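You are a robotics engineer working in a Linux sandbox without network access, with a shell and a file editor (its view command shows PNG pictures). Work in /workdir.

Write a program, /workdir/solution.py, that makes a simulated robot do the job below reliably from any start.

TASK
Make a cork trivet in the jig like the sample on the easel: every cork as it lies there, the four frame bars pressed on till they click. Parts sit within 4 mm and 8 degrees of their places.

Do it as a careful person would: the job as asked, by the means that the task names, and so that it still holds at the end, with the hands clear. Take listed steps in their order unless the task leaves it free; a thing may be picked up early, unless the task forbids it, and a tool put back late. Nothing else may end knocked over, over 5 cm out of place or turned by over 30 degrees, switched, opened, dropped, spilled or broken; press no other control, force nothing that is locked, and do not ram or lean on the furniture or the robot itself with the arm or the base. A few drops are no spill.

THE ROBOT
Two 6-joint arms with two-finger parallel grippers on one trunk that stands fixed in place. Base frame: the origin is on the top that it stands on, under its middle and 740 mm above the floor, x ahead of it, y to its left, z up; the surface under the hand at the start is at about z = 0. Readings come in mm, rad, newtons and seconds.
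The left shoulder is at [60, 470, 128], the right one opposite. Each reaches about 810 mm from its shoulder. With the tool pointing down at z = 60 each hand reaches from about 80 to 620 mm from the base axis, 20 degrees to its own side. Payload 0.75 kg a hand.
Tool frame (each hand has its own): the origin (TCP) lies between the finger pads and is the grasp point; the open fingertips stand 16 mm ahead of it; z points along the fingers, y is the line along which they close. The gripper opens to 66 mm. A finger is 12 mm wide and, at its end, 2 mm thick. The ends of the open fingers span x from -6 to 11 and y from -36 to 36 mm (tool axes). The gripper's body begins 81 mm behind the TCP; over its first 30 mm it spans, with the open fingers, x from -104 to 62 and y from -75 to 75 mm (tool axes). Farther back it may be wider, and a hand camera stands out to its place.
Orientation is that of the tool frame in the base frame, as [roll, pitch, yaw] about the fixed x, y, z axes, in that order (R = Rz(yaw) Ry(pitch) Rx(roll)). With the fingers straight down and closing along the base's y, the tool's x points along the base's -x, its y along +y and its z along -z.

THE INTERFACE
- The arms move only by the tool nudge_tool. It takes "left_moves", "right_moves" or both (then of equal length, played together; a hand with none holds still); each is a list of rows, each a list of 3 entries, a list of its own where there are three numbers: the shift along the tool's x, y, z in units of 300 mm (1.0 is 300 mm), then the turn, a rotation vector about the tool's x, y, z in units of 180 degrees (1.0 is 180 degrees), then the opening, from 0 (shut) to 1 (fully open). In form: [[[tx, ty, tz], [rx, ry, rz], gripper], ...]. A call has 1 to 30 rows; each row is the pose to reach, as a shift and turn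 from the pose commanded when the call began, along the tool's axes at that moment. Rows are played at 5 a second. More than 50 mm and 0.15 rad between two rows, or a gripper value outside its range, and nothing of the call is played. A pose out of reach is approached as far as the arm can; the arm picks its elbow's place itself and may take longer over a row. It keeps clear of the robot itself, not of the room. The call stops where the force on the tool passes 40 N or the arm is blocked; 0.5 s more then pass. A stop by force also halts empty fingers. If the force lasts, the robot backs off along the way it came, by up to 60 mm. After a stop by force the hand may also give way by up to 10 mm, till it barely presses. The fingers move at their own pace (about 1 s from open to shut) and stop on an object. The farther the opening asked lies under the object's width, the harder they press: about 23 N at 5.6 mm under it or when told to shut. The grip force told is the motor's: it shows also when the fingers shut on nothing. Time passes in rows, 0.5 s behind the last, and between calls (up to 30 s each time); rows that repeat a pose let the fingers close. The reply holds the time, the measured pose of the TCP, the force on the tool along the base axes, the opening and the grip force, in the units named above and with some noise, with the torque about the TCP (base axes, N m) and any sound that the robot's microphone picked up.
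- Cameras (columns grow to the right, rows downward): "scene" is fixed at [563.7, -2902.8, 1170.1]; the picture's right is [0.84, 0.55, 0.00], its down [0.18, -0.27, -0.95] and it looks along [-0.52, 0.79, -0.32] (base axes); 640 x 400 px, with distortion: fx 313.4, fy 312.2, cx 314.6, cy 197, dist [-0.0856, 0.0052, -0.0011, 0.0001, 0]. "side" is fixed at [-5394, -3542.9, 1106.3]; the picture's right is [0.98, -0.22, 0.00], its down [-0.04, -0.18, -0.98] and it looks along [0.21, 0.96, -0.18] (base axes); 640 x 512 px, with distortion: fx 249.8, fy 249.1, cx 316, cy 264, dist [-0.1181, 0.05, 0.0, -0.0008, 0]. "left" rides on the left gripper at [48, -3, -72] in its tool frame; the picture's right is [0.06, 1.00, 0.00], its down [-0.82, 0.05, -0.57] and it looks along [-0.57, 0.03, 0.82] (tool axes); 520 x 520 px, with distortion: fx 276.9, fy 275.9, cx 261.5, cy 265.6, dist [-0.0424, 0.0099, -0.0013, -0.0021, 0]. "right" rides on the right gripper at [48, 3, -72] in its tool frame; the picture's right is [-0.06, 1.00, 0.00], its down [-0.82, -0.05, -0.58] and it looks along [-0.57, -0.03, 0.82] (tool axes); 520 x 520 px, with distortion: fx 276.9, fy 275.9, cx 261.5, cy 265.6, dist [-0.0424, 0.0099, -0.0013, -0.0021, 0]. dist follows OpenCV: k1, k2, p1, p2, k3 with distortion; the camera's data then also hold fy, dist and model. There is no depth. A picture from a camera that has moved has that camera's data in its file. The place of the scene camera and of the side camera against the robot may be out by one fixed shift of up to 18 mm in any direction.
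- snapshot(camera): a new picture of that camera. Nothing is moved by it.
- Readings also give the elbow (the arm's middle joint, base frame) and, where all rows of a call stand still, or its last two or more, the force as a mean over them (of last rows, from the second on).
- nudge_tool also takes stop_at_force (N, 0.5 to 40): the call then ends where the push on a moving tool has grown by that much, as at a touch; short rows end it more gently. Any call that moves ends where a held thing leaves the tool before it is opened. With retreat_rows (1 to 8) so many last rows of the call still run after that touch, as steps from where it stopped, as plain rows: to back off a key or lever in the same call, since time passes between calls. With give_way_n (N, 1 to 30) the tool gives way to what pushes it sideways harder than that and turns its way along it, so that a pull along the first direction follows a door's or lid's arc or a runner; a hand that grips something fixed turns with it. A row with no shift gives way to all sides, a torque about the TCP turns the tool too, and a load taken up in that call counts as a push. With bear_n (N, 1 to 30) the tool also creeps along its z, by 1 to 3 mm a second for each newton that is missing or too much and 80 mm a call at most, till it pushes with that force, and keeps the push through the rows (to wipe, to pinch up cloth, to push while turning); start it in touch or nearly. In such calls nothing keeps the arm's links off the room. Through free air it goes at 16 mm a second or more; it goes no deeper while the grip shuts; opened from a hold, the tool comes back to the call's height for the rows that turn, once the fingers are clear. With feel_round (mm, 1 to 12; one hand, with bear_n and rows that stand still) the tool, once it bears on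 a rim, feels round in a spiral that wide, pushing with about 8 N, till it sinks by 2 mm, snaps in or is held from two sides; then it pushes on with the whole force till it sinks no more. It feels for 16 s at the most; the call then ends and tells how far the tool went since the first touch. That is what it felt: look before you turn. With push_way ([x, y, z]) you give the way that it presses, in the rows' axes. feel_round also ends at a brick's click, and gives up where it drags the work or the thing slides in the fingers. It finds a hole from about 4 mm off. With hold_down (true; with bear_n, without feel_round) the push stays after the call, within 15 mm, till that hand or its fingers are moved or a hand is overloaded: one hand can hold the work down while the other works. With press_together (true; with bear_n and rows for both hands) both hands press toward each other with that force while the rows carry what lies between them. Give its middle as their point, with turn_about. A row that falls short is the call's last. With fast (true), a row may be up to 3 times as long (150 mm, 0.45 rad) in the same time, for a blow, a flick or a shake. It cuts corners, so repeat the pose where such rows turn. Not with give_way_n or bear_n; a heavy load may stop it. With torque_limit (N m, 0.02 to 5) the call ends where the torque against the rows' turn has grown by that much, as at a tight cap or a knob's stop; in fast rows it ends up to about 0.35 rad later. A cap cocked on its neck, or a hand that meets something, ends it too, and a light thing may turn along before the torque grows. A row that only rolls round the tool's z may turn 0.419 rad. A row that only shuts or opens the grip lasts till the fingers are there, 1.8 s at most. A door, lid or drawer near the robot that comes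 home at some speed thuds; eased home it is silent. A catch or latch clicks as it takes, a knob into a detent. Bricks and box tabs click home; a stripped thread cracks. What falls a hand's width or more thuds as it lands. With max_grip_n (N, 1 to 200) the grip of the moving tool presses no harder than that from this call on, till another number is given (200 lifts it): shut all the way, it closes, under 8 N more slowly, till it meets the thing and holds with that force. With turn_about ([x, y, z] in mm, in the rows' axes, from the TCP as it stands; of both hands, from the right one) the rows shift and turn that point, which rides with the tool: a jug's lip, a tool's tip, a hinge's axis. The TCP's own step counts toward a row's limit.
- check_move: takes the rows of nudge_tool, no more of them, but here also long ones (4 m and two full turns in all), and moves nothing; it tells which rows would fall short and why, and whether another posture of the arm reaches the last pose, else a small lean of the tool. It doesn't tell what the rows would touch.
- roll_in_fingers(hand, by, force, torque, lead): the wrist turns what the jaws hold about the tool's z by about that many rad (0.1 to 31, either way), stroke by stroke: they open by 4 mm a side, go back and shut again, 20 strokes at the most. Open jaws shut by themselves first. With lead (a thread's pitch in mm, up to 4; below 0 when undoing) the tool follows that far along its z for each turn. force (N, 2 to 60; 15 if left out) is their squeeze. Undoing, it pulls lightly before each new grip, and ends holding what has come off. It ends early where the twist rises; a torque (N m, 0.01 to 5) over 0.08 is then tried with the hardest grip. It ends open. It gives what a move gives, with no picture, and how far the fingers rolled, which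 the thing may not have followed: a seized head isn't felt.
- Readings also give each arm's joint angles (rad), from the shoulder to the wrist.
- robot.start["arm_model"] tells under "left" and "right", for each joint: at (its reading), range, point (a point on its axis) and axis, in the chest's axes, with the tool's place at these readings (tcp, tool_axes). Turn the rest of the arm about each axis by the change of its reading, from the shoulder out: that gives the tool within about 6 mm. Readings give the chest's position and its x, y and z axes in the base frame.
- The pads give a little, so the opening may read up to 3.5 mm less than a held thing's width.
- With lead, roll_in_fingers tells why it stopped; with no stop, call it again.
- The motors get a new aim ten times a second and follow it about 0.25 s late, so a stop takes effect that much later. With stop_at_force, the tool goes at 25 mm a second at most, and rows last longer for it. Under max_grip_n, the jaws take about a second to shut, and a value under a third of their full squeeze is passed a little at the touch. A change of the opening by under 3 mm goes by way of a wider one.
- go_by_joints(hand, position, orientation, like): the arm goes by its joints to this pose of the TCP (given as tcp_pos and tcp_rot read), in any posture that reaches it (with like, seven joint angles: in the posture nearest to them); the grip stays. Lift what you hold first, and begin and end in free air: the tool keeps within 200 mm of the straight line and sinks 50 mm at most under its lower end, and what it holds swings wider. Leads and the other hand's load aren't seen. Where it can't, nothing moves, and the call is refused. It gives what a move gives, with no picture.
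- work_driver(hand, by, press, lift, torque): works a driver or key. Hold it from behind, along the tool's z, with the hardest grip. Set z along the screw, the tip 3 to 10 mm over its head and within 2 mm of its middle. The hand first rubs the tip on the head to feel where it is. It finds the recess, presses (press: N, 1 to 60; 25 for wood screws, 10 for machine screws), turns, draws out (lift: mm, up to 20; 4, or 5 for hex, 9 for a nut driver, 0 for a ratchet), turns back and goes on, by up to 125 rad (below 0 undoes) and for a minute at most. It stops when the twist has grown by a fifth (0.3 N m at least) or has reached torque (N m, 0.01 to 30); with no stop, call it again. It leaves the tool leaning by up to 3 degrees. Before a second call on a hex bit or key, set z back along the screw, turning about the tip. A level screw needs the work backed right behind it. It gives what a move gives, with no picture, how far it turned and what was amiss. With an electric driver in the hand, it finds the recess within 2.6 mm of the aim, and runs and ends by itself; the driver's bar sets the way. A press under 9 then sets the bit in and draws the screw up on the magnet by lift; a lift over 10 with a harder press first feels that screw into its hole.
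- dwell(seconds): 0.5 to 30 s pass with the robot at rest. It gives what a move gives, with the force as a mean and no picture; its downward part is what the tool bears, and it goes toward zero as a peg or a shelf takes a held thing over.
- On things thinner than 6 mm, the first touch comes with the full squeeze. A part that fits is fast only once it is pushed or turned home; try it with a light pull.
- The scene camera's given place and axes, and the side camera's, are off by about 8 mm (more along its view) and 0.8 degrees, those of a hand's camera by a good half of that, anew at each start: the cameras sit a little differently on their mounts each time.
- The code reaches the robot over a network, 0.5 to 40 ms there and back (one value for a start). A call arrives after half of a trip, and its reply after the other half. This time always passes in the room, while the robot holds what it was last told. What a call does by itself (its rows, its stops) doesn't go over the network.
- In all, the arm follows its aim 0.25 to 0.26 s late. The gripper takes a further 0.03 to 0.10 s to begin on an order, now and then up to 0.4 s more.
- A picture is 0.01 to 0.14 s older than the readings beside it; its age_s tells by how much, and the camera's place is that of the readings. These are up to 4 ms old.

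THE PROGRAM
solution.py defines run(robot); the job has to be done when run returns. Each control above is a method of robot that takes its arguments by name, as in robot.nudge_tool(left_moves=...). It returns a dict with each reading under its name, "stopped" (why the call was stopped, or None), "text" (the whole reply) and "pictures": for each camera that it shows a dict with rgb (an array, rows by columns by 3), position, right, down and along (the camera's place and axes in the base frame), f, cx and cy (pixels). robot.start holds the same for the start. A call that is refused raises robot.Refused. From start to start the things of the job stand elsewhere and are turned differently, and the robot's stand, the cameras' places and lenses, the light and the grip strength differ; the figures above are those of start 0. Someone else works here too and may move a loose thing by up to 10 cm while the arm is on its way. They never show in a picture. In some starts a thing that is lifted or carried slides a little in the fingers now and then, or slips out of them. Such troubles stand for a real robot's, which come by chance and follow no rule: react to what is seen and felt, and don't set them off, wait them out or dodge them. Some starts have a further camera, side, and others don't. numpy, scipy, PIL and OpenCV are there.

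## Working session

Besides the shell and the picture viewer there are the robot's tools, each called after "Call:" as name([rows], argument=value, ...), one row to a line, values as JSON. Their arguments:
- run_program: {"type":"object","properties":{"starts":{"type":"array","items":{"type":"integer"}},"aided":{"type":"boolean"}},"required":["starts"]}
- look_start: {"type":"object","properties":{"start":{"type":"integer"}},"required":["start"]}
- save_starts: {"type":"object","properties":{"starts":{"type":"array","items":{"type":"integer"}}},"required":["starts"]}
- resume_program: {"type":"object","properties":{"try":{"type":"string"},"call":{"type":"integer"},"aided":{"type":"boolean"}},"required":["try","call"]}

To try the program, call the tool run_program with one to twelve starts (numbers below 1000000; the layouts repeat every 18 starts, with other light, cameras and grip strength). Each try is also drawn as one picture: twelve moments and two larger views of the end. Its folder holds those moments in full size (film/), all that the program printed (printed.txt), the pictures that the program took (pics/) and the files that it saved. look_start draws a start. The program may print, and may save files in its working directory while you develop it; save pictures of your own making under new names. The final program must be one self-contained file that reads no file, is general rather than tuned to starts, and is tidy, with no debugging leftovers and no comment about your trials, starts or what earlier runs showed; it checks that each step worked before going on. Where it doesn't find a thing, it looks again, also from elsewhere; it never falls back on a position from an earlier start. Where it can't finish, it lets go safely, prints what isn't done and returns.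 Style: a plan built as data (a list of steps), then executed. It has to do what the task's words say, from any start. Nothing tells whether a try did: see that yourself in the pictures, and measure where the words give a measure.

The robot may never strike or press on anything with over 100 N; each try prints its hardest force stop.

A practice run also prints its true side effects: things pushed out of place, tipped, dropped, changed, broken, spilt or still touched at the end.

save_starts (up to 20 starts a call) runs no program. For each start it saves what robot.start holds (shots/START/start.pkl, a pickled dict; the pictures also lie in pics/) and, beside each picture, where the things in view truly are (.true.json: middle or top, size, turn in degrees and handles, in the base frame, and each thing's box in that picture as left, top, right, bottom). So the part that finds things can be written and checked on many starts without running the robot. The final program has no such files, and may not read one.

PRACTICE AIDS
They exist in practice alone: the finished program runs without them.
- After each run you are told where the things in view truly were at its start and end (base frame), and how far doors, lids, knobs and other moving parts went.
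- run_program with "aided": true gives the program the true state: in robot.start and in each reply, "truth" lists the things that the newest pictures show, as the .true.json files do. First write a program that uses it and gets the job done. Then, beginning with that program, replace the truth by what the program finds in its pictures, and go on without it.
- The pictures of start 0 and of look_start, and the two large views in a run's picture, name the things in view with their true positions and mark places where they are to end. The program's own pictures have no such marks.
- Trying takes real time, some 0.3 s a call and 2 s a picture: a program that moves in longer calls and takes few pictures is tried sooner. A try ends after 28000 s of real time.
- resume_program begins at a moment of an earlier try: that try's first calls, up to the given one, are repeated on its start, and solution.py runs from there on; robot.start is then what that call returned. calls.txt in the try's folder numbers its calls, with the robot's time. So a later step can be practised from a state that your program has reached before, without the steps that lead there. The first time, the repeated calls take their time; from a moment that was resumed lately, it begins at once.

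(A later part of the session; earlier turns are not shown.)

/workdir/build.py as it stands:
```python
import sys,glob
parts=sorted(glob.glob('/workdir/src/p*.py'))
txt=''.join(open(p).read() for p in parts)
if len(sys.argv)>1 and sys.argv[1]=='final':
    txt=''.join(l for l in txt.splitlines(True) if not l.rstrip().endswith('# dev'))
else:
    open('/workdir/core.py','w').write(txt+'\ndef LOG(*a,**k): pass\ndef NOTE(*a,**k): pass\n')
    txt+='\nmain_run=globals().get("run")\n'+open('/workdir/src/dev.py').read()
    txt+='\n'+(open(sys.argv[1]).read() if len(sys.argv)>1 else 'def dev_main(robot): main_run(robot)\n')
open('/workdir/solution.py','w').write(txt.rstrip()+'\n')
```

```bash
cd /workdir; cat src/p1*.py src/p2*.py src/p5*.py; cat src/dev.py; cat t7.py
```

```text
"""Make a cork trivet in the jig like the sample on the easel.

Each arm first calibrates itself by looking at the board and at its own fingers. The hand
cameras then find the parts and read the sample, a plan is drawn up as a list of steps, and
each step is carried out and checked by sight. Lengths are in mm and angles in rad; poses
are 4 x 4 matrices.
"""
import itertools
from contextlib import suppress
from dataclasses import dataclass, field
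from functools import cache, cached_property, partial

import cv2
import numpy as np
from scipy.optimize import least_squares, minimize
from scipy.spatial.transform import Rotation


class Trouble(Exception):
    """Something did not go as it should."""


# ---------------------------------------------------------------------------- geometry

def shift(x=0.0, y=0.0, z=0.0):
    pose = np.eye(4)
    pose[:3, 3] = x, y, z
    return pose


def turn(x=0.0, y=0.0, z=0.0):
    pose = np.eye(4)
    pose[:3, :3] = cv2.Rodrigues(np.array([x, y, z], float))[0]
    return pose


def planar(x, y, yaw, z=0.0):
    return shift(x, y, z) @ turn(z=yaw)


def from_twist(v):
    return shift(*v[:3]) @ turn(*v[3:])


def to_twist(pose):
    return np.r_[pose[:3, 3], Rotation.from_matrix(pose[:3, :3]).as_rotvec()]


def inverse(pose):
    result = np.eye(4)
    result[:3, :3] = pose[:3, :3].T
    result[:3, 3] = -pose[:3, :3].T @ pose[:3, 3]
    return result


def apply(pose, points):
    return np.asarray(points, float) @ pose[:3, :3].T + pose[:3, 3]


def yaw_of(pose):
    return np.arctan2(pose[1, 0], pose[0, 0])


def wrap(angle, period=2 * np.pi):
    return (angle + period / 2) % period - period / 2


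def norm(v, axis=-1):
    return np.linalg.norm(v, axis=axis)


def unit(v):
    v = np.asarray(v, float)
    return v / np.maximum(norm(v), 1e-9)[..., None]


def grid(*axes):
    return np.stack(np.meshgrid(*axes, indexing="ij"), -1).astype(float)


# ---------------------------------------------------------------------------- the arms

UPPER_ARM, ELBOW_BEND, FOREARM, HAND = 305.9, 0.1974, 300.0, 199.3
JOINT_LOW = np.array([-2.9, -1.7, 0.68, -1.4, 0.25, -2.95])   # the elbow keeps off full stretch
JOINT_HIGH = np.array([2.9, 1.17, 2.9, 1.4, 2.14, 2.95])
LONGEST_REACH, FULL_OPENING = 586.0, 66.0
TIPS = shift(3.4, 0, 16)                # the point between the fingertips, in the tool frame
DOWN = turn(y=np.pi)                    # fingers down, closing along y
CAMERA_MOUNT = {
    "left": shift(47.5, -3, -71.5) @ turn(-0.4901, -0.4613, 1.4603),
    "right": shift(47.5, 3, -71.7) @ turn(-0.4693, -0.4978, 1.5750),
}
# Expected size of an arm's errors: six joint zeros, the sag of three joints, the camera mount.
ERROR_SIZE = np.r_[0.04, 0.03, 0.03, 0.07, 0.05, 0.08, [0.004] * 3, [4.0] * 3, [0.008] * 3]
SHOULDER_BAND_SLOPE = np.array([-57e-6, 30e-6])     # sag and friction grow with each mm of reach


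class Arm:
    """One arm: its geometry, its errors as calibrated, and the friction in its joints.

    Joint angles q are as the motors read them. Poses are the true ones, of the fingertips.
    """

    def __init__(self, robot, side):
        self.robot, self.side = robot, side
        self.shoulder = np.add(robot.start["chest position"],
                               robot.start["arm_model"][side]["point"][1])
        self.outward = np.sign(self.shoulder[1])
        self.errors = np.zeros(len(ERROR_SIZE))
        self.reading = robot.start
        self.grip = 1.0
        self.load = None                # the part held, with its pose in the fingertips' frame
        self.clicks = 0                 # catches heard to take, less those heard to come undone
        self.table_colours = []
        # To move, a joint needs its command to lead it by band[0] +- band[1].
        self.band = np.array([[0, -19, -7, 0, 0, 0], [2.4, 17, 7.5, 1.5, 3.5, 3.5]]).T / 1000
        self.band_spread = np.einsum("j,ab->jab", np.array([1, 4, 3, 2, 2, 2]) ** 2 / 1e6, np.eye(2))
        self.command = self.forward(self.q + self.lead(self.q, 0))
        self.in_step = False

    def forward(self, q):
        """The tool frame at these joint angles."""
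        return (shift(*self.shoulder) @ turn(z=q[0]) @ turn(y=q[1] + ELBOW_BEND)
                @ shift(z=UPPER_ARM) @ turn(y=q[2] - ELBOW_BEND) @ shift(z=FOREARM)
                @ turn(z=q[3]) @ turn(y=q[4]) @ turn(z=q[5]) @ shift(z=HAND))

    @staticmethod
    def bend(reach, height):
        """Shoulder and elbow angles that put the wrist there."""
        cosine = (reach ** 2 + height ** 2 - UPPER_ARM ** 2 - FOREARM ** 2) / (2 * UPPER_ARM * FOREARM)
        elbow = np.arccos(np.clip(cosine, -1, 1))
        inner = np.arctan2(FOREARM * np.sin(elbow), UPPER_ARM + FOREARM * np.cos(elbow))
        return np.arctan2(reach, height) - inner - ELBOW_BEND, elbow + ELBOW_BEND

    def backward(self, tool):
        """The joint angles for this tool frame."""
        wrist = tool[:3, 3] - HAND * tool[:3, 2] - self.shoulder
        waist = np.arctan2(wrist[1], wrist[0])
        shoulder, elbow = self.bend(norm(wrist[:2]), wrist[2])
        m = (turn(z=waist) @ turn(y=shoulder + elbow)).T[:3, :3] @ tool[:3, :3]
        return np.array([waist, shoulder, elbow, np.arctan2(m[1, 2], m[0, 2]),
                         np.arccos(np.clip(m[2, 2], -1, 1)), np.arctan2(m[2, 1], -m[2, 0])])

    @staticmethod
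    def joint_error(q, errors):
        upper, fore, hand = np.sin([q[1] + ELBOW_BEND, q[1] + q[2], q[1] + q[2] + q[4]])
        sag = errors[6:9] * [2 * upper + fore, fore + 0.3 * hand, hand]
        return errors[:6] + [0, sag[0], sag[1], 0, sag[2], 0]

    def mount(self, errors=None):
        errors = self.errors if errors is None else errors
        return CAMERA_MOUNT[self.side] @ from_twist(errors[9:])

    def camera_at(self, q, errors=None):
        errors = self.errors if errors is None else errors
        return self.forward(q + self.joint_error(q, errors)) @ self.mount(errors)

    def pose_at(self, q):
        return self.forward(q + self.joint_error(q, self.errors)) @ TIPS

    def joints_for(self, pose):
        true = self.backward(pose @ inverse(TIPS))
        return true - self.joint_error(true - self.errors[:6], self.errors)

    @property
    def q(self):
        tool = shift(*self.reading[self.side + "_tcp_pos"])
        tool[:3, :3] = Rotation.from_euler("xyz", self.reading[self.side + "_tcp_rot"]).as_matrix()
        return self.backward(tool)

    @property
    def pose(self):
        return self.pose_at(self.q)

    @property
    def opening(self):
        return self.reading[self.side + "_opening"]

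    def send(self, commands):
        """Plays commanded tool frames; it is trouble if the arm stops or falls short."""
        rows, last = [], self.command
        for command in commands:
            step = to_twist(inverse(last) @ command)
            count = int(max(norm(step[:3]) / 48, norm(step[3:]) / 0.145)) + 1
            rows += [last @ from_twist(step * (k + 1) / count) for k in range(count)]
            last = command
        while rows:
            steps = np.array([to_twist(inverse(self.command) @ row) for row in rows[:30]])
            count = int(np.argmax(np.r_[norm(steps[:, 3:]) > 2.9, True]))
            moves = [[(s[:3] / 300).tolist(), (s[3:] / np.pi).tolist(), float(self.grip)]
                     for s in steps[:count]]
            self.reading = self.robot.nudge_tool(**{self.side + "_moves": moves})
            self.command, rows = rows[count - 1], rows[count:]
            heard = str(self.reading.get("heard"))
            self.clicks += heard.count("snap") + heard.count("click") - heard.count("pop")
            faults = [why for name, why in self.reading.items() if name == "stopped" or "out of reach" in name]
            if any(faults):
                self.command, self.in_step = self.forward(self.q), False
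                raise Trouble(f"the {self.side} arm fell short: {next(filter(None, faults))}")

    def get_in_step(self):
        """Sets the robot's commanded pose to a known one. Only for free air."""
        if not self.in_step:
            angles = Rotation.from_matrix(self.command[:3, :3]).as_euler("xyz")
            with suppress(self.robot.Refused):
                self.reading = self.robot.go_by_joints(
                    hand=self.side, position=self.command[:3, 3].tolist(),
                    orientation=angles.tolist(), like=self.reading[self.side + "_joint angles"])
                self.in_step = not self.reading["stopped"]

    def lead(self, q, way):
        """How far each joint's command must lead it against weight and friction."""
        band = self.band.copy()
        band[1] += SHOULDER_BAND_SLOPE * (self.spread(q)[1] - 400)
        return band[:, 0] + way * band[:, 1]

    def follow(self, path, learn=True):
        """Moves through joint angles, each joint led by as much as it needs."""
        start = self.q
        commands, behind, way = [], start, np.zeros(6)
        for q in path:
            moving = np.abs(q - behind) > 0.0008
            way, behind = np.where(moving, np.sign(q - behind), way), np.where(moving, q, behind)
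            commands.append(self.forward(q + self.lead(q, way)))
        self.send(commands)
        if learn:
            self.learn_friction(way, norm(path[-1] - start), len(path))

    def learn_friction(self, way, travel, rows):
        """A Kalman update of each joint's band from the lead at which it came to rest."""
        surprise = self.backward(self.command) - self.q - self.lead(self.q, way)
        drift = np.array([0.7, 1.5, 1.5, 1.5, 1.5, 1.5]) ** 2 / 1e6 * (0.05 + min(4 * travel, 2.0))
        noise = np.array([1.6, 3.5, 4, 2.5, 4, 3]) ** 2 / 1e6 * (1 + (10 * travel / rows) ** 2)
        for j in range(6):
            spread = self.band_spread[j] + np.diag([drift[j], drift[j] / 8])
            if way[j]:
                h = np.array([1.0, way[j]])
                gain = spread @ h / (h @ spread @ h + noise[j])
                self.band[j] += gain * np.clip(surprise[j], -0.012, 0.012)
                spread -= np.outer(gain, h @ spread)
            self.band_spread[j] = spread
        self.band[:, 1] = np.clip(self.band[:, 1], 0.0005, [0.006, 0.03, 0.012, 0.006, 0.008, 0.008])

    def line(self, goal, step):
        """Joint angles along the straight way from here to a pose."""
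        here = self.pose
        move = to_twist(inverse(here) @ goal)
        count = int(max(norm(move[:3]) / step, norm(move[3:]) / 0.08)) + 1
        return [np.clip(self.joints_for(here @ from_twist(move * (k + 1) / count)), JOINT_LOW - 0.08, JOINT_HIGH + 0.03)
                for k in range(count)]

    def slide(self, goal, step=8.0, learn=True):
        self.follow(self.line(goal, step), learn)

    def settle(self, goal, tolerance, step=8.0):
        """Slides to a pose and nudges the hand until it rests this near to it; tells how near it got."""
        for attempt in range(7):
            path = self.line(goal, 3.0 if attempt else step)
            self.follow(path + path[-1:])
            miss = norm((self.pose - goal)[:3, 3] * [1, 1, 0.4])
            LOG("    settle", attempt, (self.pose - goal)[:3, 3])  # dev
            if miss < tolerance * (1 + 0.1 * attempt) or (attempt and miss > 6):
                break
        return miss

    @staticmethod
    def spread(q):
        """A posture as waist angle, the wrist's reach and height, and the hand's three angles."""
        reach = UPPER_ARM * np.sin(q[1] + ELBOW_BEND) + FOREARM * np.sin(q[1] + q[2])
        height = UPPER_ARM * np.cos(q[1] + ELBOW_BEND) + FOREARM * np.cos(q[1] + q[2])
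        return np.array([q[0], reach, height, q[3], q[1] + q[2] + q[4], q[5]])

    def gather(self, waist, reach, height, roll, pitch, spin):
        shoulder, elbow = self.bend(reach, height)
        q = np.array([waist, shoulder, elbow, roll, pitch - shoulder - elbow, spin])
        return np.clip(q, JOINT_LOW - 0.08, JOINT_HIGH + 0.03)

    def drawn_in(self, q, reach, rise, swing):
        """This posture with the wrist raised, swung round the shoulder and no farther out than reach."""
        posture = self.spread(q) + [swing, 0, rise, 0, 0, 0]
        posture[1] = min(posture[1], reach, np.sqrt(max(LONGEST_REACH ** 2 - posture[2] ** 2, 0)))
        return self.gather(*posture)

    def sweep(self, start, end, step=32.0):
        """Joint angles along an arc round the shoulder, with the wrist's height changing evenly."""
        a, b = self.spread(start), self.spread(end)
        change = b - a
        far = norm(change * [max(a[1], b[1]), 1, 1, HAND, HAND, 0])
        count = int(max(far / step, (abs(change[5] - change[0]) + norm(change[3:5])) / 0.13)) + 1
        return [self.gather(*(a + change * (k + 1) / count)) for k in range(count)]

    def set_opening(self, opening):
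        self.grip = float(np.clip(opening / FULL_OPENING, 0, 1))
        rows = int(abs(opening - self.opening) / 13) + 2
        self.send([self.command] * rows)


# ---------------------------------------------------------------------------- getting about

def box_points(xs, ys, zs):
    return grid(xs, ys, zs).reshape(-1, 3)


@cache
def hand_points(opening=FULL_OPENING):
    """Points on the hull of the hand, in the fingertips' frame: the body and the two wedges of the fingers."""
    return np.vstack([BODY_POINTS] + [box_points(xs, [-opening / 2 - flare, opening / 2 + flare], [z])
                                      for xs, flare, z in (([0], 3, 0), ([-18, 12], 19, -40), ([-32, 20], 37, -76))])


# The rail, the camera, its bracket and the wrist.
BODY_POINTS = np.vstack([
    box_points([-38, 10, 59], [-78, -39, 0, 39, 78], [-95, -127]), box_points([30, 59], [-24, 24], [-76]),
    box_points([75], [-24, 24], [-92, -127]), box_points([-121, -80], [-32, 32], [-97, -161]),
    box_points([-48, 42], [-45, 45], [-170, -215])])
UPPER_ARM_POINTS = np.vstack([box_points([-12], [-14, 14], [310]), box_points([45, 75], [-42, 42], [300])])
SAMPLE_HEIGHT, SAMPLE_LEAN = 85.0, np.radians(55)
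TALLEST_PART, CRUISE_HEIGHT = 35.0, 50.0
# How far the wrist may be drawn in, raised and swung aside on its way; the lowest and shortest first.
DETOURS = sorted(itertools.product((600, 480, 400, 330), (0, 25, 70, 130, 200), (0, 0.3, -0.3, 0.6, -0.6)),
                 key=lambda detour: -0.2 * detour[0] + detour[1] + 250 * abs(detour[2]))


def hand_pose(point, yaw=0.0, tilt=0.0):
    return shift(*point) @ turn(z=yaw) @ DOWN @ turn(y=tilt)


def leaning(arm, pose, lean, pivot=None):
    """The pose with the wrist leant towards the shoulder, about the fingertips or another point."""
    pivot = pose[:3, 3] if pivot is None else pivot
    x, y = unit(pivot[:2] - arm.shoulder[:2])
    return shift(*pivot) @ turn(lean * y, -lean * x) @ shift(*-pivot) @ pose


def raised(pose, height):
    return shift(z=height) @ pose


class Room:
    """What the hands must keep off: the easel, the walls and the robot itself."""

    def __init__(self, arms):
        self.arms = arms
        self.easel = None               # its pose on the table, under the sample's middle
        # Walls, by direction and distance. Until seen, they may stand right beside the arms.
        self.walls = [((0, arm.outward), abs(arm.shoulder[1]) + 100) for arm in arms]

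    def clearance(self, points):
        x, y, z = points.T
        gaps = [np.hypot(x, y) - 55]
        for arm in self.arms:
            radius = norm(points[:, :2] - arm.shoulder[:2])
            gaps += [np.maximum(radius - 100, z - 20), np.maximum(radius - 60, z - 170)]
        gaps += [distance - points[:, :2] @ way for way, distance in self.walls]
        if self.easel is not None:
            x, y, z = apply(inverse(self.easel), points).T
            face = (z - SAMPLE_HEIGHT) * np.cos(SAMPLE_LEAN) - x * np.sin(SAMPLE_LEAN) - 34
            gaps.append(np.max([face, -72 - x, x - 99, np.abs(y) - 96, z - 197], axis=0))
        return np.min(gaps)

    @staticmethod
    def hull(arm, q, opening=FULL_OPENING):
        """Points on the outside of the arm and its hand."""
        true = q + arm.joint_error(q, arm.errors)
        upper_arm = shift(*arm.shoulder) @ turn(z=true[0]) @ turn(y=true[1])
        return np.vstack([apply(upper_arm, UPPER_ARM_POINTS), apply(arm.pose_at(q), hand_points(opening))])

    def room_at(self, arm, pose, margin=0.0, opening=FULL_OPENING, floor=TALLEST_PART):
        """The arm's clearance with its hand at this pose; below zero where it cannot get there."""
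        q = arm.joints_for(pose)
        if np.any(q < JOINT_LOW + margin) or np.any(q > JOINT_HIGH - margin):
            return -100.0
        over_parts = 2 * (apply(pose, BODY_POINTS)[:, 2].min() - floor)
        return min(self.clearance(self.hull(arm, q, opening)), self.guard(arm, q), over_parts)

    @staticmethod
    def guard(arm, q):
        """How far the hand is from where the robot, going by its readings, holds it off the arm's foot."""
        points = apply(arm.forward(q) @ TIPS, hand_points())
        return np.maximum(norm(points[:, :2] - arm.shoulder[:2]) - 92, points[:, 2] - 180).min()

    def path_clearance(self, arm, path):
        """How near the arm and its load come to anything, the things on the table included."""
        points = [self.hull(arm, q) for q in path]
        if arm.load is not None:
            points += [apply(arm.pose_at(q), arm.load.corners()) for q in path]
        points = np.vstack(points)
        return min(self.clearance(points), 2 * (points[:, 2].min() - CRUISE_HEIGHT) + 25, *(self.guard(arm, q) for q in path))

    def route(self, arm, goal):
        """The lowest and most direct way to a pose that keeps clear."""
        start, end = arm.q, arm.joints_for(goal)
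        wanted = min(25, self.path_clearance(arm, [start]) - 2, self.path_clearance(arm, [end]) - 2)
        best = -np.inf, None
        for detour in DETOURS:
            stops = [start, arm.drawn_in(start, *detour), arm.drawn_in(end, *detour), end]
            path = [q for a, b in zip(stops, stops[1:]) if norm(a - b) > 1e-3 for q in arm.sweep(a, b)] or [end]
            clearance = self.path_clearance(arm, path)
            if clearance >= wanted:
                return path
            best = max(best, (clearance, path), key=lambda option: option[0])
        if best[0] < min(wanted, 5):
            raise Trouble(f"the {arm.side} arm finds no free way")
        return best[1]

    def travel(self, arm, goal):
        arm.get_in_step()
        path = self.route(arm, goal)
        arm.follow(path + path[-1:])

    def viewpoint(self, arm, point, distance, yaws, tilt=0.0):
        """A pose within reach from which the point shows above the fingertips."""
        point = np.asarray(point, float)
        for lean in (0, 0.12, -0.12, 0.24, -0.24, 0.36, 0.48, 0.6, 0.72):
            for yaw in yaws:
                pose = hand_pose(point, yaw, tilt) @ shift(0.14 * distance - 32, 0, -distance)
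                pose = leaning(arm, pose, lean, point)
                if self.room_at(arm, pose, 0.04) > 25:
                    return pose
        return None


# ---- development only
import pickle as _pickle, traceback as _tb, time as _time
class Recorder:
    def __init__(s,robot): s._r=robot; s.start=robot.start; s.Refused=robot.Refused; s.calls=[]; s.notes=[]; s.log=[]; s.truth=robot.start.get('truth'); s.clock=0
    def __getattr__(s,name):
        def call(**kw):
            try: r=getattr(s._r,name)(**kw)
            except s.Refused as e: s.calls.append((name,kw,('refused',str(e)))); LOG('REFUSED',name,str(e)[:200]); raise
            keep={k:v for k,v in r.items() if k!='pictures'}
            keep['pictures']={c:{a:(b if a!='rgb' else cv2.imencode('.png',b)[1]) for a,b in p.items()} for c,p in r.get('pictures',{}).items()}
            s.calls.append((name,kw,keep)); s.truth=r.get('truth',s.truth); s.clock=r.get('clock',s.clock)
            if r.get('stopped'): LOG('STOPPED',r['stopped'][:200])
            for l in (r.get('text') or '').splitlines():
                if any(w in l for w in ('sound','heard','leant','click','thud')): LOG('TEXT',l[:200])
            return r
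        return call
    def save(s):
        _pickle.dump(dict(start={k:v for k,v in s.start.items() if k!='pictures'},calls=s.calls,notes=s.notes),open('rec.pkl','wb'))
        open('log.txt','w').write('\n'.join(s.log)+'\n')
def LOG(*a):
    REC.log.append(f'[{len(REC.calls)-1} {REC.clock:.0f}s] '+' '.join(f'{x:.2f}' if isinstance(x,(float,np.floating)) else str(x) for x in a))
def NOTE(tag,**k): REC.notes.append(dict(call=len(REC.calls)-1,tag=tag,**k))
def run(robot):
    global REC
    REC=Recorder(robot); np.set_printoptions(precision=2,suppress=True,linewidth=200); t=_time.time()
    try: dev_main(REC)
    except Exception: print(_tb.format_exc()[-1200:])
    finally: LOG('real',_time.time()-t,'cpu',_time.process_time()); REC.save()
# offline test of planner and routes with ideal arms
import pickle, sys, time, numpy as np, core
from core import *
np.set_printoptions(precision=2,suppress=True,linewidth=200)
S=pickle.load(open('scenes.pkl','rb'))
class Fake:
    Refused=Exception
class IArm(Arm):
    qq=None
    @property
    def q(self): return Arm.q.fget(self) if self.qq is None else self.qq
def scene(k):
    s=S[k]; rb=Fake(); rb.start=s['start']
    arms=[IArm(rb,h) for h in ('left','right')]
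    for a,e in zip(arms,s['errors']): a.errors=e
    room=Room(arms); room.easel=s['easel']; room.walls=s['walls']
    parts=[Part(kind,pose) for sc,kind,pose in s['parts'] if sc>0.55]
    return s,arms,room,parts
def spots(s,loose):
    def f(kind):
        dist=cv2.distanceTransform((s['table']>0.6).astype(np.uint8),cv2.DIST_L2,3)*3
        x,y,z=HALF_SIZE[kind]; outline=box_points(np.linspace(-x,x,5),[-y,y],[0])
        sp=[planar(*p,z) for p in box_points(range(60,520,24),range(-400,401,24),np.arange(6)*np.pi/6)]
        cells=(np.array([apply(p,outline) for p in sp])-s['places'][0,0])[...,1::-1]/3
        return [p for p,g in zip(sp,sample(dist,cells).min(1)) if g>24]
    return f
def go(room,a,pose):
    path=room.route(a,pose); c=room.path_clearance(a,path); a.qq=path[-1]
    return c,len(path),max(a.pose_at(q)[2,3] for q in path)
if __name__=='__main__':
  for k in (map(int,sys.argv[1:]) if sys.argv[1:] else S):
    s,arms,room,parts=scene(k); pl=Planner(room,parts); out=''; t0=time.time(); worst=99; top=0
    for a in arms: a.qq=a.joints_for(hand_pose((330,a.outward*400,280)))
    steps=[('red' if r==1 else 'pale',GROOVES[3*q+r]) for r in (1,0,2) for q in range(4)]+[('gold',GOLD_PLACE)]+[(BARS[q%2],BAR_PLACES[q]) for q in (1,3,0,2)]
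    active=None
    for kind,g in steps:
        goal=s['board']@g
        for n in range(3):
            part=min((p for p in parts if p.kind==kind),key=lambda p:norm(p.place-goal[:3,3]))
            m=pl.first_move(part,goal,spots(s,parts))
            if m is None: out+=f' {kind[0]}NONE{part.place[:2].round()}'; parts.remove(part); break
            a=m.arm
            try:
                if active not in (None,a): go(room,active,hand_pose((330,active.outward*400,280)))
                active=a
                c1=go(room,a,raised(m.taking,HOVER)); a.load=Part(kind,m.held)
                c2=go(room,a,raised(m.goal@inverse(a.load.pose),HOVER)); worst=min(worst,c1[0],c2[0]); top=max(top,c2[2])
            except Trouble as e: out+=f" NOWAY({a.side},{a.load is not None},{part.place[:2].round()})"
            a.load=None; parts.remove(part)
            if m.cost>0.5 or not m.final or kind in BARS: out+=f" {kind[0]}{a.side[0].upper()}{m.cost:.1f}"+"~"*int(kind in BARS and m.held[0,0]>0)+('' if m.final else f'>({m.goal[0,3]:.0f},{m.goal[1,3]:.0f})')
            if m.final:
                if kind in BARS:
                    b,pose=pl.pressing(apply(goal,[0,0,8]),a); out+=f'[{b.side[0]}{pl.effort(b,pose,0):.1f}]'
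                break
            parts.append(Part(kind,planar(*m.goal[:2,3],yaw_of(m.goal),HALF_SIZE[kind][2])))
    print(k,out,f'clear {worst:.0f} top {top:.0f} {time.time()-t0:.0f}s',flush=True)
```

```bash
cd /workdir; python build.py && python -c "import ast;ast.parse(open('solution.py').read())"; cat sm.py; cat d6.py
```

```text
# dev: short summary of runs
import sys,glob,re
for d in sorted(glob.glob(f'/workdir/runs/{sys.argv[1]}*'),key=lambda d:(d.split('_')[0],int(d.split('start')[1]))):
    try: L=open(d+'/log.txt').read().splitlines()
    except Exception: print(d,'no log'); continue
    print('==',d.split('/')[-1],L[-1])
    step=''
    for l in L:
        if 'STEP' in l: step=l.split('STEP')[1].strip()
        if re.search('TROUBLE|REFUSED|STOPPED|pop|thud|replan|plan ',l): print('  ',l[:170],'|',step[:45])
    dn=[l for l in L if '  down' in l and '] [' in l.split('down')[1]]
    print('   bar downs',' '.join(l.split('down ')[1].split('] [')[0]+']' for l in dn))
    print('   press',' '.join(l.split('press ')[1].split()[0]+':'+l.split()[-1] for l in L if '  press' in l))
# dev: collects pictures of fallen bars (uses the truth to pick them up again)
NAME=dict(long='long frame bar',short='short frame bar')
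def dev_main(robot):
    rng=np.random.default_rng(int(abs(robot.start['left_tcp_pos'][0]*1000+robot.start['right_tcp_pos'][1]*10)))
    job=Job(robot); plain=job.put; count={}
    def truth_of(kind,near):
        seated=[(job.board@s.place)[:3,3] for s in job.seated if s.kind==kind]
        T=[t for t in robot.truth if t['name']==NAME[kind] and all(norm(p-t['centre'])>5 for p in seated) and t['centre'][2]<70]
        return min(T,key=lambda t:norm(np.subtract(t['centre'],near)[:2]),default=None)
    def blind_take(kind,t):
        P=planar(*t['centre'][:2],np.radians(t['yaw']),t['centre'][2])
        opts=[(job.planner.effort(a,h,34)+0.3*(a is not job.active),a,h) for a in job.arms for sp in HALF_TURNS for tl in TILTS for ln in LEANS for h in [P@sp@DOWN@turn(y=tl)@turn(x=ln)]]
        c,arm,h=min(opts,key=lambda o:o[0]+4*abs((inverse(P)@o[2])[1,2]))
        if not np.isfinite(c): raise Trouble('no reach')
        arm.grip=1.0; job.travel(arm,raised(h,HOVER)); Picture(arm); NOTE('dhover',kind=kind,errors=arm.errors.copy(),board=job.board)
        arm.grip=30/66; arm.settle(raised(h,24),2,12); Picture(arm); NOTE('dnear',kind=kind,errors=arm.errors.copy(),board=job.board)
        arm.slide(h,5,learn=False); z=(arm.pose-h)[2,3]; arm.set_opening(0); LOG('BLIND',z,arm.opening,t['tilt'])
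        arm.load=Part(kind,inverse(h)@P); arm.slide(raised(h,HOVER+15),10); Picture(arm); NOTE('dheld',kind=kind,guess=arm.load.pose,errors=arm.errors.copy(),board=job.board)
        if arm.opening<12: raise Trouble('missed')
        return arm
    def put(step):
        if step.kind not in BARS: return plain(step)
        if step.name not in count: count[step.name]=sum(k.kind==step.kind for k in job.seated)
        if count[step.name]==0: return plain(step)
        kind=step.kind; step.tries=MOST_TRIES
        move=job.approach(kind,job.board@step.place); job.take(move); arm=move.arm
        for k in range(9):
            if k==8:
                job.lay_down(arm,job.planner.nearest_spot(arm,job.free_spots(kind))); break
            for _ in range(300):
                r=rng.choice([rng.uniform(30,120),rng.uniform(120,260)]); a=rng.uniform(0,7); p=apply(job.board,[r*np.cos(a),r*np.sin(a),rng.uniform(60,72)])
                h=shift(*p)@turn(z=rng.uniform(0,7))@turn(x=rng.uniform(-.6,.6))@turn(y=rng.uniform(-.25,.25))@shift(*-arm.load.place)@DOWN
                pts=apply(h@arm.load.pose,box_points([-80,0,80],[0],[0]))
                if job.planner.effort(arm,h,66)<1.6 and job.room.clearance(pts*[1,1,0]+[0,0,10])>35 and pts[:,2].min()>46 and all(norm(o.place-p)>120 for o in job.loose): break
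            job.travel(arm,raised(h,12)); arm.slide(h); arm.load=None; arm.set_opening(40); arm.slide(raised(h,25))
            point=p*[1,1,0]; t=None
            angles=[(yaw,tilt) for tilt in (-0.15,-0.5) for yaw in (-1.6,0,1.6,np.pi)]
            pics=[]
            for pic in itertools.islice((pic for a in job.arms_for(point) for pic in job.pictures_of(a,point,220,angles)),4):
                NOTE('dlook',kind=kind,errors=pic.arm.errors.copy(),board=job.board,point=point,easel=job.room.easel,known=[(s.kind,job.board@s.place) for s in job.seated]+[(o.kind,o.pose) for o in job.loose],event=(kind,k))
                u=truth_of(kind,point); t=u if u and norm(np.subtract(u['centre'],point)[:2])<110 else t
            LOG('FELL',kind,t and (apply(inverse(job.board),t['centre']),t['yaw'],t['tilt']))
            if t is None: break
            for attempt in range(2):
                try: arm=blind_take(kind,t); break
                except Trouble as e:
                    LOG('TROUBLE',e); arm=job.active; arm.load=None; arm.set_opening(36); arm.slide(raised(arm.pose,max(0,90-arm.pose[2,3]))); arm.set_opening(66); Picture(arm); t=truth_of(kind,point) or t
            else: break
        raise Trouble('enough')
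    job.put=put; rec=job.recover
    job.recover=lambda step: None if step.tries>=MOST_TRIES and job.active.load is None else rec(step)
    job.inspect=lambda step: None
    job.press=lambda step: None
    job.execute(); job.finish()
```

Call:
run_program(starts=[0,5,14,17,2,6], aided=true)

```text
start 0: the program ran to its end; ended at 4037 s after 1551 calls; force stops 0; side effects: none; picture: runs/024_start0/film.png
truly, at the start (base frame, mm): pale cork middle [304.0, 147.0, 18.0], turned 21.0 degrees; red cork middle [249.0, -292.0, 18.0], turned -13.0 degrees; pale cork middle [281.0, 207.0, 18.0], turned 21.0 degrees; pale cork middle [258.0, 267.0, 18.0], turned 21.0 degrees; red cork middle [264.0, -230.0, 18.0], turned -13.0 degrees; pale cork middle [236.0, 327.0, 18.0], turned 21.0 degrees; pale cork middle [252.0, 127.0, 18.0], turned 21.0 degrees; pale cork middle [229.0, 187.0, 18.0], turned 21.0 degrees; long frame bar middle [486.0, 343.0, 8.0], turned -20.0 degrees; long frame bar middle [483.0, 201.0, 8.0], turned 137.0 degrees; short frame bar middle [664.0, -230.0, 8.0], turned -138.0 degrees; short frame bar middle [374.0, -298.0, 8.0], turned -35.0 degrees; trivet board middle [320.0, -50.0, 12.0], turned -90.0 degrees; sample trivet middle [539.0, -46.0, 98.0], turned -101.0 degrees; cork rest middle [244.0, 227.0, 5.0], turned -69.0 degrees; cork rest middle [230.0, -255.0, 5.0], turned -103.0 degrees
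truly, at the end (base frame, mm): red cork middle [297.0, -88.0, 20.0], turned 0.0 degrees; pale cork middle [358.0, -97.0, 20.0], turned -90.0 degrees; pale cork middle [321.0, -87.0, 20.0], turned -180.0 degrees; red cork middle [358.0, -72.0, 20.0], turned -90.0 degrees; long frame bar middle [389.0, -49.0, 16.0], turned -90.0 degrees; long frame bar middle [486.0, -226.0, 8.0], turned -60.0 degrees; short frame bar middle [664.0, -230.0, 8.0], turned -138.0 degrees; cork rest middle [430.0, -278.0, 5.0], turned -151.0 degrees; cork rest middle [241.0, 230.0, 5.0], turned -69.0 degrees
Trouble with laying the inner cork of the far right quarter: the left arm finds no free way.
Trouble with laying the inner cork of the far right quarter: the left arm finds no free way.
Trouble with laying the inner cork of the far right quarter: the left arm finds no free way.
Trouble with laying the inner cork of the far right quarter: the left arm finds no free way.
Trouble with laying the inner cork of the far right quarter: the left arm finds no free way.
Trouble with setting the right bar on its pegs: the fingers have not closed on the fallen bar.
Trouble with setting the right bar on its pegs: the fingers have not closed on the fallen bar.
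Trouble with setting the right bar on its pegs: the fingers have not closed on the fallen bar.
Trouble with setting the right bar on its pegs: the fingers have not closed on the fallen bar.
Trouble with setting the right bar on its pegs: the right arm fell short: stopped in row 4 (right hand): the held thing left the tool; the commanded pose is now the measured one.
Trouble with setting the near bar on its pegs: no such part is to be found.
Trouble with setting the near bar on its pegs: no such part is to be found.
Trouble with setting the near bar on its pegs: the fingers have not closed on the fallen bar.
Trouble with setting the near bar on its pegs: no such part is to be found.
Trouble with setting the near bar on its pegs: no such part could be got at.
Not done: laying the inner cork of the far right quarter; setting the right bar on its pegs; setting the near bar on its pegs; pressing the near bar home; pressing the right bar home.

start 5: the program ran to its end; ended at 794 s after 626 calls; force stops 0; side effects: none; picture: runs/024_start5/film.png
truly, at the start (base frame, mm): pale cork middle [317.0, 254.0, 18.0], turned 11.0 degrees; red cork middle [213.0, -230.0, 18.0], turned -28.0 degrees; pale cork middle [305.0, 317.0, 18.0], turned 11.0 degrees; pale cork middle [293.0, 379.0, 18.0], turned 11.0 degrees; red cork middle [242.0, -173.0, 18.0], turned -28.0 degrees; pale cork middle [281.0, 442.0, 18.0], turned 11.0 degrees; pale cork middle [262.0, 243.0, 18.0], turned 11.0 degrees; red cork middle [163.0, -204.0, 18.0], turned -28.0 degrees; pale cork middle [250.0, 306.0, 18.0], turned 11.0 degrees; pale cork middle [238.0, 369.0, 18.0], turned 11.0 degrees; red cork middle [193.0, -147.0, 18.0], turned -28.0 degrees; pale cork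 middle [226.0, 432.0, 18.0], turned 11.0 degrees; long frame bar middle [557.0, 301.0, 8.0], turned -156.0 degrees; long frame bar middle [395.0, 338.0, 8.0], turned 105.0 degrees; short frame bar middle [488.0, -151.0, 8.0], turned -128.0 degrees; short frame bar middle [422.0, -326.0, 8.0], turned 1.0 degrees
truly, at the end (base frame, mm): pale cork middle [367.0, 88.0, 20.0], turned 0.0 degrees; red cork middle [357.0, 28.0, 20.0], turned 90.0 degrees; pale cork middle [358.0, 2.0, 20.0], turned -90.0 degrees; pale cork middle [284.0, 48.0, 20.0], turned 90.0 degrees; red cork middle [284.0, 72.0, 20.0], turned 90.0 degrees; pale cork middle [357.0, 52.0, 20.0], turned -90.0 degrees; pale cork middle [284.0, 98.0, 20.0], turned -90.0 degrees; red cork middle [298.0, 12.0, 20.0], turned 180.0 degrees; pale cork middle [274.0, 13.0, 20.0], turned 0.0 degrees; pale cork middle [319.0, 87.0, 20.0], turned 0.0 degrees; red cork middle [343.0, 88.0, 20.0], turned 180.0 degrees; pale cork middle [323.0, 12.0, 20.0], turned 0.0 degrees; gold capped cork middle [321.0, 50.0, 22.0], turned 42.0 degrees; long frame bar middle [252.0, 50.0, 16.0], turned -90.0 degrees; long frame bar middle [390.0, 50.0, 16.0], turned 90.0 degrees; short frame bar middle [321.0, 119.0, 16.0], turned -90.0 degrees
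The trivet is finished.

start 14: the program ran to its end; ended at 695 s after 522 calls; force stops 0; side effects: none; picture: runs/024_start14/film.png
truly, at the start (base frame, mm): pale cork middle [345.0, 151.0, 18.0], turned 4.0 degrees; red cork middle [243.0, -284.0, 18.0], turned -16.0 degrees; pale cork middle [341.0, 215.0, 18.0], turned 4.0 degrees; pale cork middle [336.0, 279.0, 18.0], turned 4.0 degrees; red cork middle [261.0, -222.0, 18.0], turned -16.0 degrees; pale cork middle [332.0, 343.0, 18.0], turned 4.0 degrees; gold capped cork middle [369.0, -161.0, 14.0], turned -42.0 degrees; long frame bar middle [413.0, 225.0, 8.0], turned -86.0 degrees; long frame bar middle [622.0, 214.0, 8.0], turned 136.0 degrees; short frame bar middle [399.0, -413.0, 8.0], turned -39.0 degrees; short frame bar middle [554.0, -215.0, 8.0], turned 179.0 degrees; trivet board middle [320.0, 0.0, 12.0], turned -90.0 degrees; cork rest middle [311.0, 245.0, 5.0], turned -86.0 degrees; cork rest middle [226.0, -245.0, 5.0], turned -106.0 degrees; sample trivet middle [575.0, 10.0, 98.0], turned -81.0 degrees
truly, at the end (base frame, mm): pale cork middle [367.0, 35.0, 20.0], turned 0.0 degrees; red cork middle [298.0, -37.0, 20.0], turned 180.0 degrees; pale cork middle [359.0, -48.0, 20.0], turned -90.0 degrees; pale cork middle [285.0, -2.0, 20.0], turned -90.0 degrees; red cork middle [344.0, 35.0, 20.0], turned 0.0 degrees; pale cork middle [359.0, 2.0, 20.0], turned -90.0 degrees; pale cork middle [284.0, 46.0, 20.0], turned -90.0 degrees; red cork middle [358.0, -24.0, 20.0], turned -90.0 degrees; pale cork middle [274.0, -37.0, 20.0], turned 0.0 degrees; pale cork middle [319.0, 35.0, 20.0], turned 180.0 degrees; red cork middle [284.0, 21.0,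 20.0], turned 90.0 degrees; pale cork middle [322.0, -37.0, 20.0], turned 0.0 degrees; gold capped cork middle [320.0, 0.0, 22.0], turned -55.0 degrees; long frame bar middle [390.0, -1.0, 16.0], turned -90.0 degrees; long frame bar middle [252.0, -1.0, 16.0], turned -90.0 degrees; short frame bar middle [321.0, -70.0, 16.0], turned 90.0 degrees
The trivet is finished.

start 17: the program ran to its end; ended at 881 s after 671 calls; force stops 0; side effects: none; picture: runs/024_start17/film.png
truly, at the start (base frame, mm): pale cork middle [281.0, 214.0, 18.0], turned 9.0 degrees; red cork middle [299.0, -316.0, 18.0], turned -33.0 degrees; pale cork middle [271.0, 277.0, 18.0], turned 9.0 degrees; pale cork middle [261.0, 340.0, 18.0], turned 9.0 degrees; red cork middle [334.0, -263.0, 18.0], turned -33.0 degrees; pale cork middle [251.0, 404.0, 18.0], turned 9.0 degrees; pale cork middle [225.0, 205.0, 18.0], turned 9.0 degrees; red cork middle [252.0, -285.0, 18.0], turned -33.0 degrees; pale cork middle [216.0, 269.0, 18.0], turned 9.0 degrees; pale cork middle [206.0, 332.0, 18.0], turned 9.0 degrees; red cork middle [287.0, -232.0, 18.0], turned -33.0 degrees; pale cork middle [196.0, 395.0, 18.0], turned 9.0 degrees; gold capped cork middle [206.0, -151.0, 14.0], turned 44.0 degrees; long frame bar middle [547.0, 249.0, 8.0], turned 93.0 degrees; long frame bar middle [349.0, 326.0, 8.0], turned 91.0 degrees; short frame bar middle [304.0, -425.0, 8.0], turned -92.0 degrees
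truly, at the end (base frame, mm): pale cork middle [319.0, 37.0, 20.0], turned -180.0 degrees; red cork middle [309.0, -22.0, 20.0], turned 90.0 degrees; pale cork middle [309.0, -46.0, 20.0], turned -90.0 degrees; pale cork middle [269.0, 37.0, 20.0], turned 0.0 degrees; red cork middle [235.0, 23.0, 20.0], turned -90.0 degrees; pale cork middle [308.0, 3.0, 20.0], turned 90.0 degrees; pale cork middle [235.0, 47.0, 20.0], turned 90.0 degrees; red cork middle [248.0, -36.0, 20.0], turned 0.0 degrees; pale cork middle [224.0, -36.0, 20.0], turned 180.0 degrees; pale cork middle [235.0, -1.0, 20.0], turned 90.0 degrees; red cork middle [294.0, 37.0, 20.0], turned -180.0 degrees; pale cork middle [273.0, -36.0, 20.0], turned 0.0 degrees; gold capped cork middle [272.0, 0.0, 22.0], turned 29.0 degrees; long frame bar middle [340.0, 1.0, 16.0], turned 90.0 degrees; long frame bar middle [202.0, 1.0, 16.0], turned 90.0 degrees; short frame bar middle [271.0, -68.0, 16.0], turned 90.0 degrees
Trouble with setting the near bar on its pegs: the bar does not go onto its pegs.
Trouble with setting the near bar on its pegs: the right arm fell short: stopped in row 6 (right hand): the held thing left the tool; the commanded pose is now the measured one.
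The trivet is finished.

start 2: the program ran to its end; ended at 631 s after 457 calls; force stops 0; side effects: none; picture: runs/024_start2/film.png
truly, at the start (base frame, mm): pale cork middle [263.0, 235.0, 18.0], turned 0.0 degrees; red cork middle [277.0, -154.0, 18.0], turned 19.0 degrees; pale cork middle [263.0, 299.0, 18.0], turned 0.0 degrees; pale cork middle [263.0, 363.0, 18.0], turned 0.0 degrees; red cork middle [256.0, -94.0, 18.0], turned 19.0 degrees; pale cork middle [262.0, 427.0, 18.0], turned 0.0 degrees; pale cork middle [207.0, 235.0, 18.0], turned 0.0 degrees; red cork middle [224.0, -173.0, 18.0], turned 19.0 degrees; pale cork middle [207.0, 299.0, 18.0], turned 0.0 degrees; pale cork middle [207.0, 363.0, 18.0], turned 0.0 degrees; red cork middle [203.0, -112.0, 18.0], turned 19.0 degrees; pale cork middle [206.0, 427.0, 18.0], turned 0.0 degrees; gold capped cork middle [155.0, -314.0, 14.0], turned -134.0 degrees; long frame bar middle [472.0, 269.0, 8.0], turned 65.0 degrees; long frame bar middle [430.0, 445.0, 8.0], turned -109.0 degrees; short frame bar middle [352.0, -150.0, 8.0], turned 12.0 degrees
truly, at the end (base frame, mm): pale cork middle [317.0, 85.0, 20.0], turned -180.0 degrees; red cork middle [248.0, 12.0, 20.0], turned -180.0 degrees; pale cork middle [308.0, 2.0, 20.0], turned -90.0 degrees; pale cork middle [270.0, 85.0, 20.0], turned -180.0 degrees; red cork middle [293.0, 86.0, 20.0], turned 0.0 degrees; pale cork middle [272.0, 12.0, 20.0], turned -180.0 degrees; pale cork middle [233.0, 97.0, 20.0], turned -90.0 degrees; red cork middle [309.0, 27.0, 20.0], turned 90.0 degrees; pale cork middle [224.0, 12.0, 20.0], turned 0.0 degrees; pale cork middle [234.0, 47.0, 20.0], turned -90.0 degrees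; red cork middle [233.0, 72.0, 20.0], turned 90.0 degrees; pale cork middle [308.0, 50.0, 20.0], turned -90.0 degrees; gold capped cork middle [270.0, 48.0, 22.0], turned 31.0 degrees; long frame bar middle [340.0, 49.0, 16.0], turned 90.0 degrees; long frame bar middle [202.0, 49.0, 16.0], turned -90.0 degrees; short frame bar middle [271.0, 118.0, 16.0], turned 90.0 degrees
The trivet is finished.

start 6: the program ran to its end; ended at 833 s after 628 calls; force stops 0; side effects: none; picture: runs/024_start6/film.png
truly, at the start (base frame, mm): pale cork middle [290.0, 230.0, 18.0], turned -24.0 degrees; red cork middle [398.0, -236.0, 18.0], turned 3.0 degrees; pale cork middle [317.0, 289.0, 18.0], turned -24.0 degrees; pale cork middle [343.0, 347.0, 18.0], turned -24.0 degrees; red cork middle [394.0, -172.0, 18.0], turned 3.0 degrees; pale cork middle [369.0, 405.0, 18.0], turned -24.0 degrees; pale cork middle [239.0, 253.0, 18.0], turned -24.0 degrees; red cork middle [342.0, -239.0, 18.0], turned 3.0 degrees; pale cork middle [266.0, 312.0, 18.0], turned -24.0 degrees; pale cork middle [292.0, 370.0, 18.0], turned -24.0 degrees; red cork middle [338.0, -176.0, 18.0], turned 3.0 degrees; pale cork middle [318.0, 428.0, 18.0], turned -24.0 degrees; gold capped cork middle [450.0, -386.0, 14.0], turned -95.0 degrees; long frame bar middle [529.0, 404.0, 8.0], turned -109.0 degrees; long frame bar middle [547.0, 242.0, 8.0], turned -2.0 degrees; short frame bar middle [362.0, -95.0, 8.0], turned 110.0 degrees
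truly, at the end (base frame, mm): pale cork middle [367.0, 88.0, 20.0], turned 0.0 degrees; red cork middle [357.0, 27.0, 20.0], turned 90.0 degrees; pale cork middle [274.0, 13.0, 20.0], turned -180.0 degrees; pale cork middle [319.0, 88.0, 20.0], turned 0.0 degrees; red cork middle [285.0, 73.0, 20.0], turned 90.0 degrees; pale cork middle [323.0, 13.0, 20.0], turned -180.0 degrees; pale cork middle [285.0, 98.0, 20.0], turned -90.0 degrees; red cork middle [297.0, 13.0, 20.0], turned 0.0 degrees; pale cork middle [358.0, 4.0, 20.0], turned -90.0 degrees; pale cork middle [284.0, 48.0, 20.0], turned 90.0 degrees; red cork middle [343.0, 88.0, 20.0], turned -180.0 degrees; pale cork middle [358.0, 53.0, 20.0], turned -90.0 degrees; gold capped cork middle [320.0, 51.0, 22.0], turned 130.0 degrees; long frame bar middle [252.0, 51.0, 16.0], turned 90.0 degrees; long frame bar middle [390.0, 51.0, 16.0], turned -90.0 degrees; short frame bar middle [321.0, 120.0, 16.0], turned -90.0 degrees
Trouble with setting the near bar on its pegs: the bar does not go onto its pegs.
The trivet is finished.
```

```bash
cd /workdir; python sm.py 024 | cut -c1-230 | head -70
```

```text
== 024_start0 [1550 4037s] real 4346.31 cpu 1098.93
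   [43 72s] plan rrrrppppppppgssllllss [317.88 -51.2 ] [522. -46.] | finding the jig, the sample and the parts Non
   [303 454s] TROUBLE the left arm finds no free way | laying the inner cork of the far right quarte
   [304 458s] TROUBLE the left arm finds no free way | laying the inner cork of the far right quarte
   [305 460s] TROUBLE the left arm finds no free way | laying the inner cork of the far right quarte
   [306 462s] TROUBLE the left arm finds no free way | laying the inner cork of the far right quarte
   [307 464s] TROUBLE the left arm finds no free way | laying the inner cork of the far right quarte
   [493 907s] TROUBLE the fingers have not closed on the fallen bar | setting the right bar on its pegs short
   [551 1079s] TROUBLE the fingers have not closed on the fallen bar | setting the right bar on its pegs short
   [575 1140s] TROUBLE the fingers have not closed on the fallen bar | setting the right bar on its pegs short
   [615 1252s] TROUBLE the fingers have not closed on the fallen bar | setting the right bar on its pegs short
   [807 1766s] STOPPED stopped in row 4 (right hand): the held thing left the tool; the commanded pose is now the measured one | setting the right bar on its pegs short
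   [807 1766s] TROUBLE the right arm fell short: stopped in row 4 (right hand): the held thing left the tool; the commanded pose is now the measured one | setting the right bar on its pegs short
   [1162 2837s] TROUBLE no such part is to be found | setting the near bar on its pegs long
   [1230 3022s] TROUBLE no such part is to be found | setting the near bar on its pegs long
   [1272 3148s] TROUBLE the fingers have not closed on the fallen bar | setting the near bar on its pegs long
   [1351 3391s] TROUBLE no such part is to be found | setting the near bar on its pegs long
   [1514 3945s] TROUBLE no such part could be got at | setting the near bar on its pegs long
   bar downs [-0.18  0.1  10.88] [-0.12 -0.14 10.05]
   press 8:1 8:2
== 024_start2 [456 631s] real 801.47 cpu 31.97
   [43 72s] plan rrrrppppppppgssllllss [270.52  50.13] [480.  76.] | finding the jig, the sample and the parts Non
   bar downs [-0.27 -0.27 11.85] [ 0.45  0.43 12.01] [ 0.04 -0.06 11.96] [-0.51 -0.73 12.16]
   press 8:1 8:2 8:3 8:4
== 024_start5 [625 794s] real 1029.56 cpu 36.65
   [43 71s] plan rrrrppppppppgssllllss [320.54  51.14] [542.  44.] | finding the jig, the sample and the parts Non
   bar downs [-0.25 -0.41 11.58] [ 1.39  1.73 13.29] [-0.93  0.98 12.59] [ 0.26  1.2  13.31] [ 0.34 -0.66 11.29] [ 0.52  0.22 12.07] [ 0.67  0.4  11.43] [-0.02  1.44 13.63] [ 0.29 -0.69 12.28] [-0.36 -0.29 14.55] [-0.34 -0.01 12.8
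   press 8:1 8:2 8:3 8:4
== 024_start6 [627 833s] real 1066.91 cpu 39.19
   [43 73s] plan rrrrppppppppgssllllss [315.58  51.57] [546.  52.] | finding the jig, the sample and the parts Non
   [531 693s] TROUBLE the bar does not go onto its pegs | setting the near bar on its pegs long
   bar downs [-0.66  0.57  9.88] [-0.3   0.16 12.  ] [-0.48 -0.05 11.96] [-0.35 -0.18 10.01] [-0.41 -0.53 13.54] [ 0.28 -0.07 14.19] [ 0.4   1.06 12.8 ] [-1.48 -0.74 13.55] [-1.17 -0.31 14.28] [-0.49 -0.41 13.93] [-0.15  0.66 13.0
   press 8:1 8:2 8:3 8:4
== 024_start14 [521 695s] real 871.49 cpu 32.82
   [43 72s] plan rrrrppppppppgssllllss [317.08   0.67] [558.  10.] | finding the jig, the sample and the parts Non
   bar downs [-0.26 -0.71 11.17] [-0.83 -0.48 11.96] [-0.67 -0.31  9.58] [ 0.82 -0.27 11.78] [ 0.61  0.14 13.35] [ 1.14  1.35 11.23]
   press 8:1 8:2 8:3 8:4
== 024_start17 [670 881s] real 1134.47 cpu 39.59
   [43 73s] plan rrrrppppppppgssllllss [271.55  -2.87] [508.  30.] | finding the jig, the sample and the parts Non
   [322 446s]   replan False inf | setting the left bar on its pegs short
   [546 698s] TROUBLE the bar does not go onto its pegs | setting the near bar on its pegs long
   [571 744s] STOPPED stopped in row 6 (right hand): the held thing left the tool; the commanded pose is now the measured one | setting the near bar on its pegs long
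   [571 744s] TROUBLE the right arm fell short: stopped in row 6 (right hand): the held thing left the tool; the commanded pose is now the measured one | setting the near bar on its pegs long
   bar downs [-0.18  1.83 13.82] [-1.01 -0.83  9.67] [-0.95 -1.19 14.48] [-1.46  0.26 11.67] [-0.93  1.82 12.68] [ 0.33 -0.28  9.68] [ 0.29 -0.53 12.03] [ 0.09  0.51 13.  ] [-0.7   0.25 13.8 ] [ 0.87  0.7  13.57] [-0.89 -0.95 14.3
   press 8:1 8:2 8:3 8:4
```

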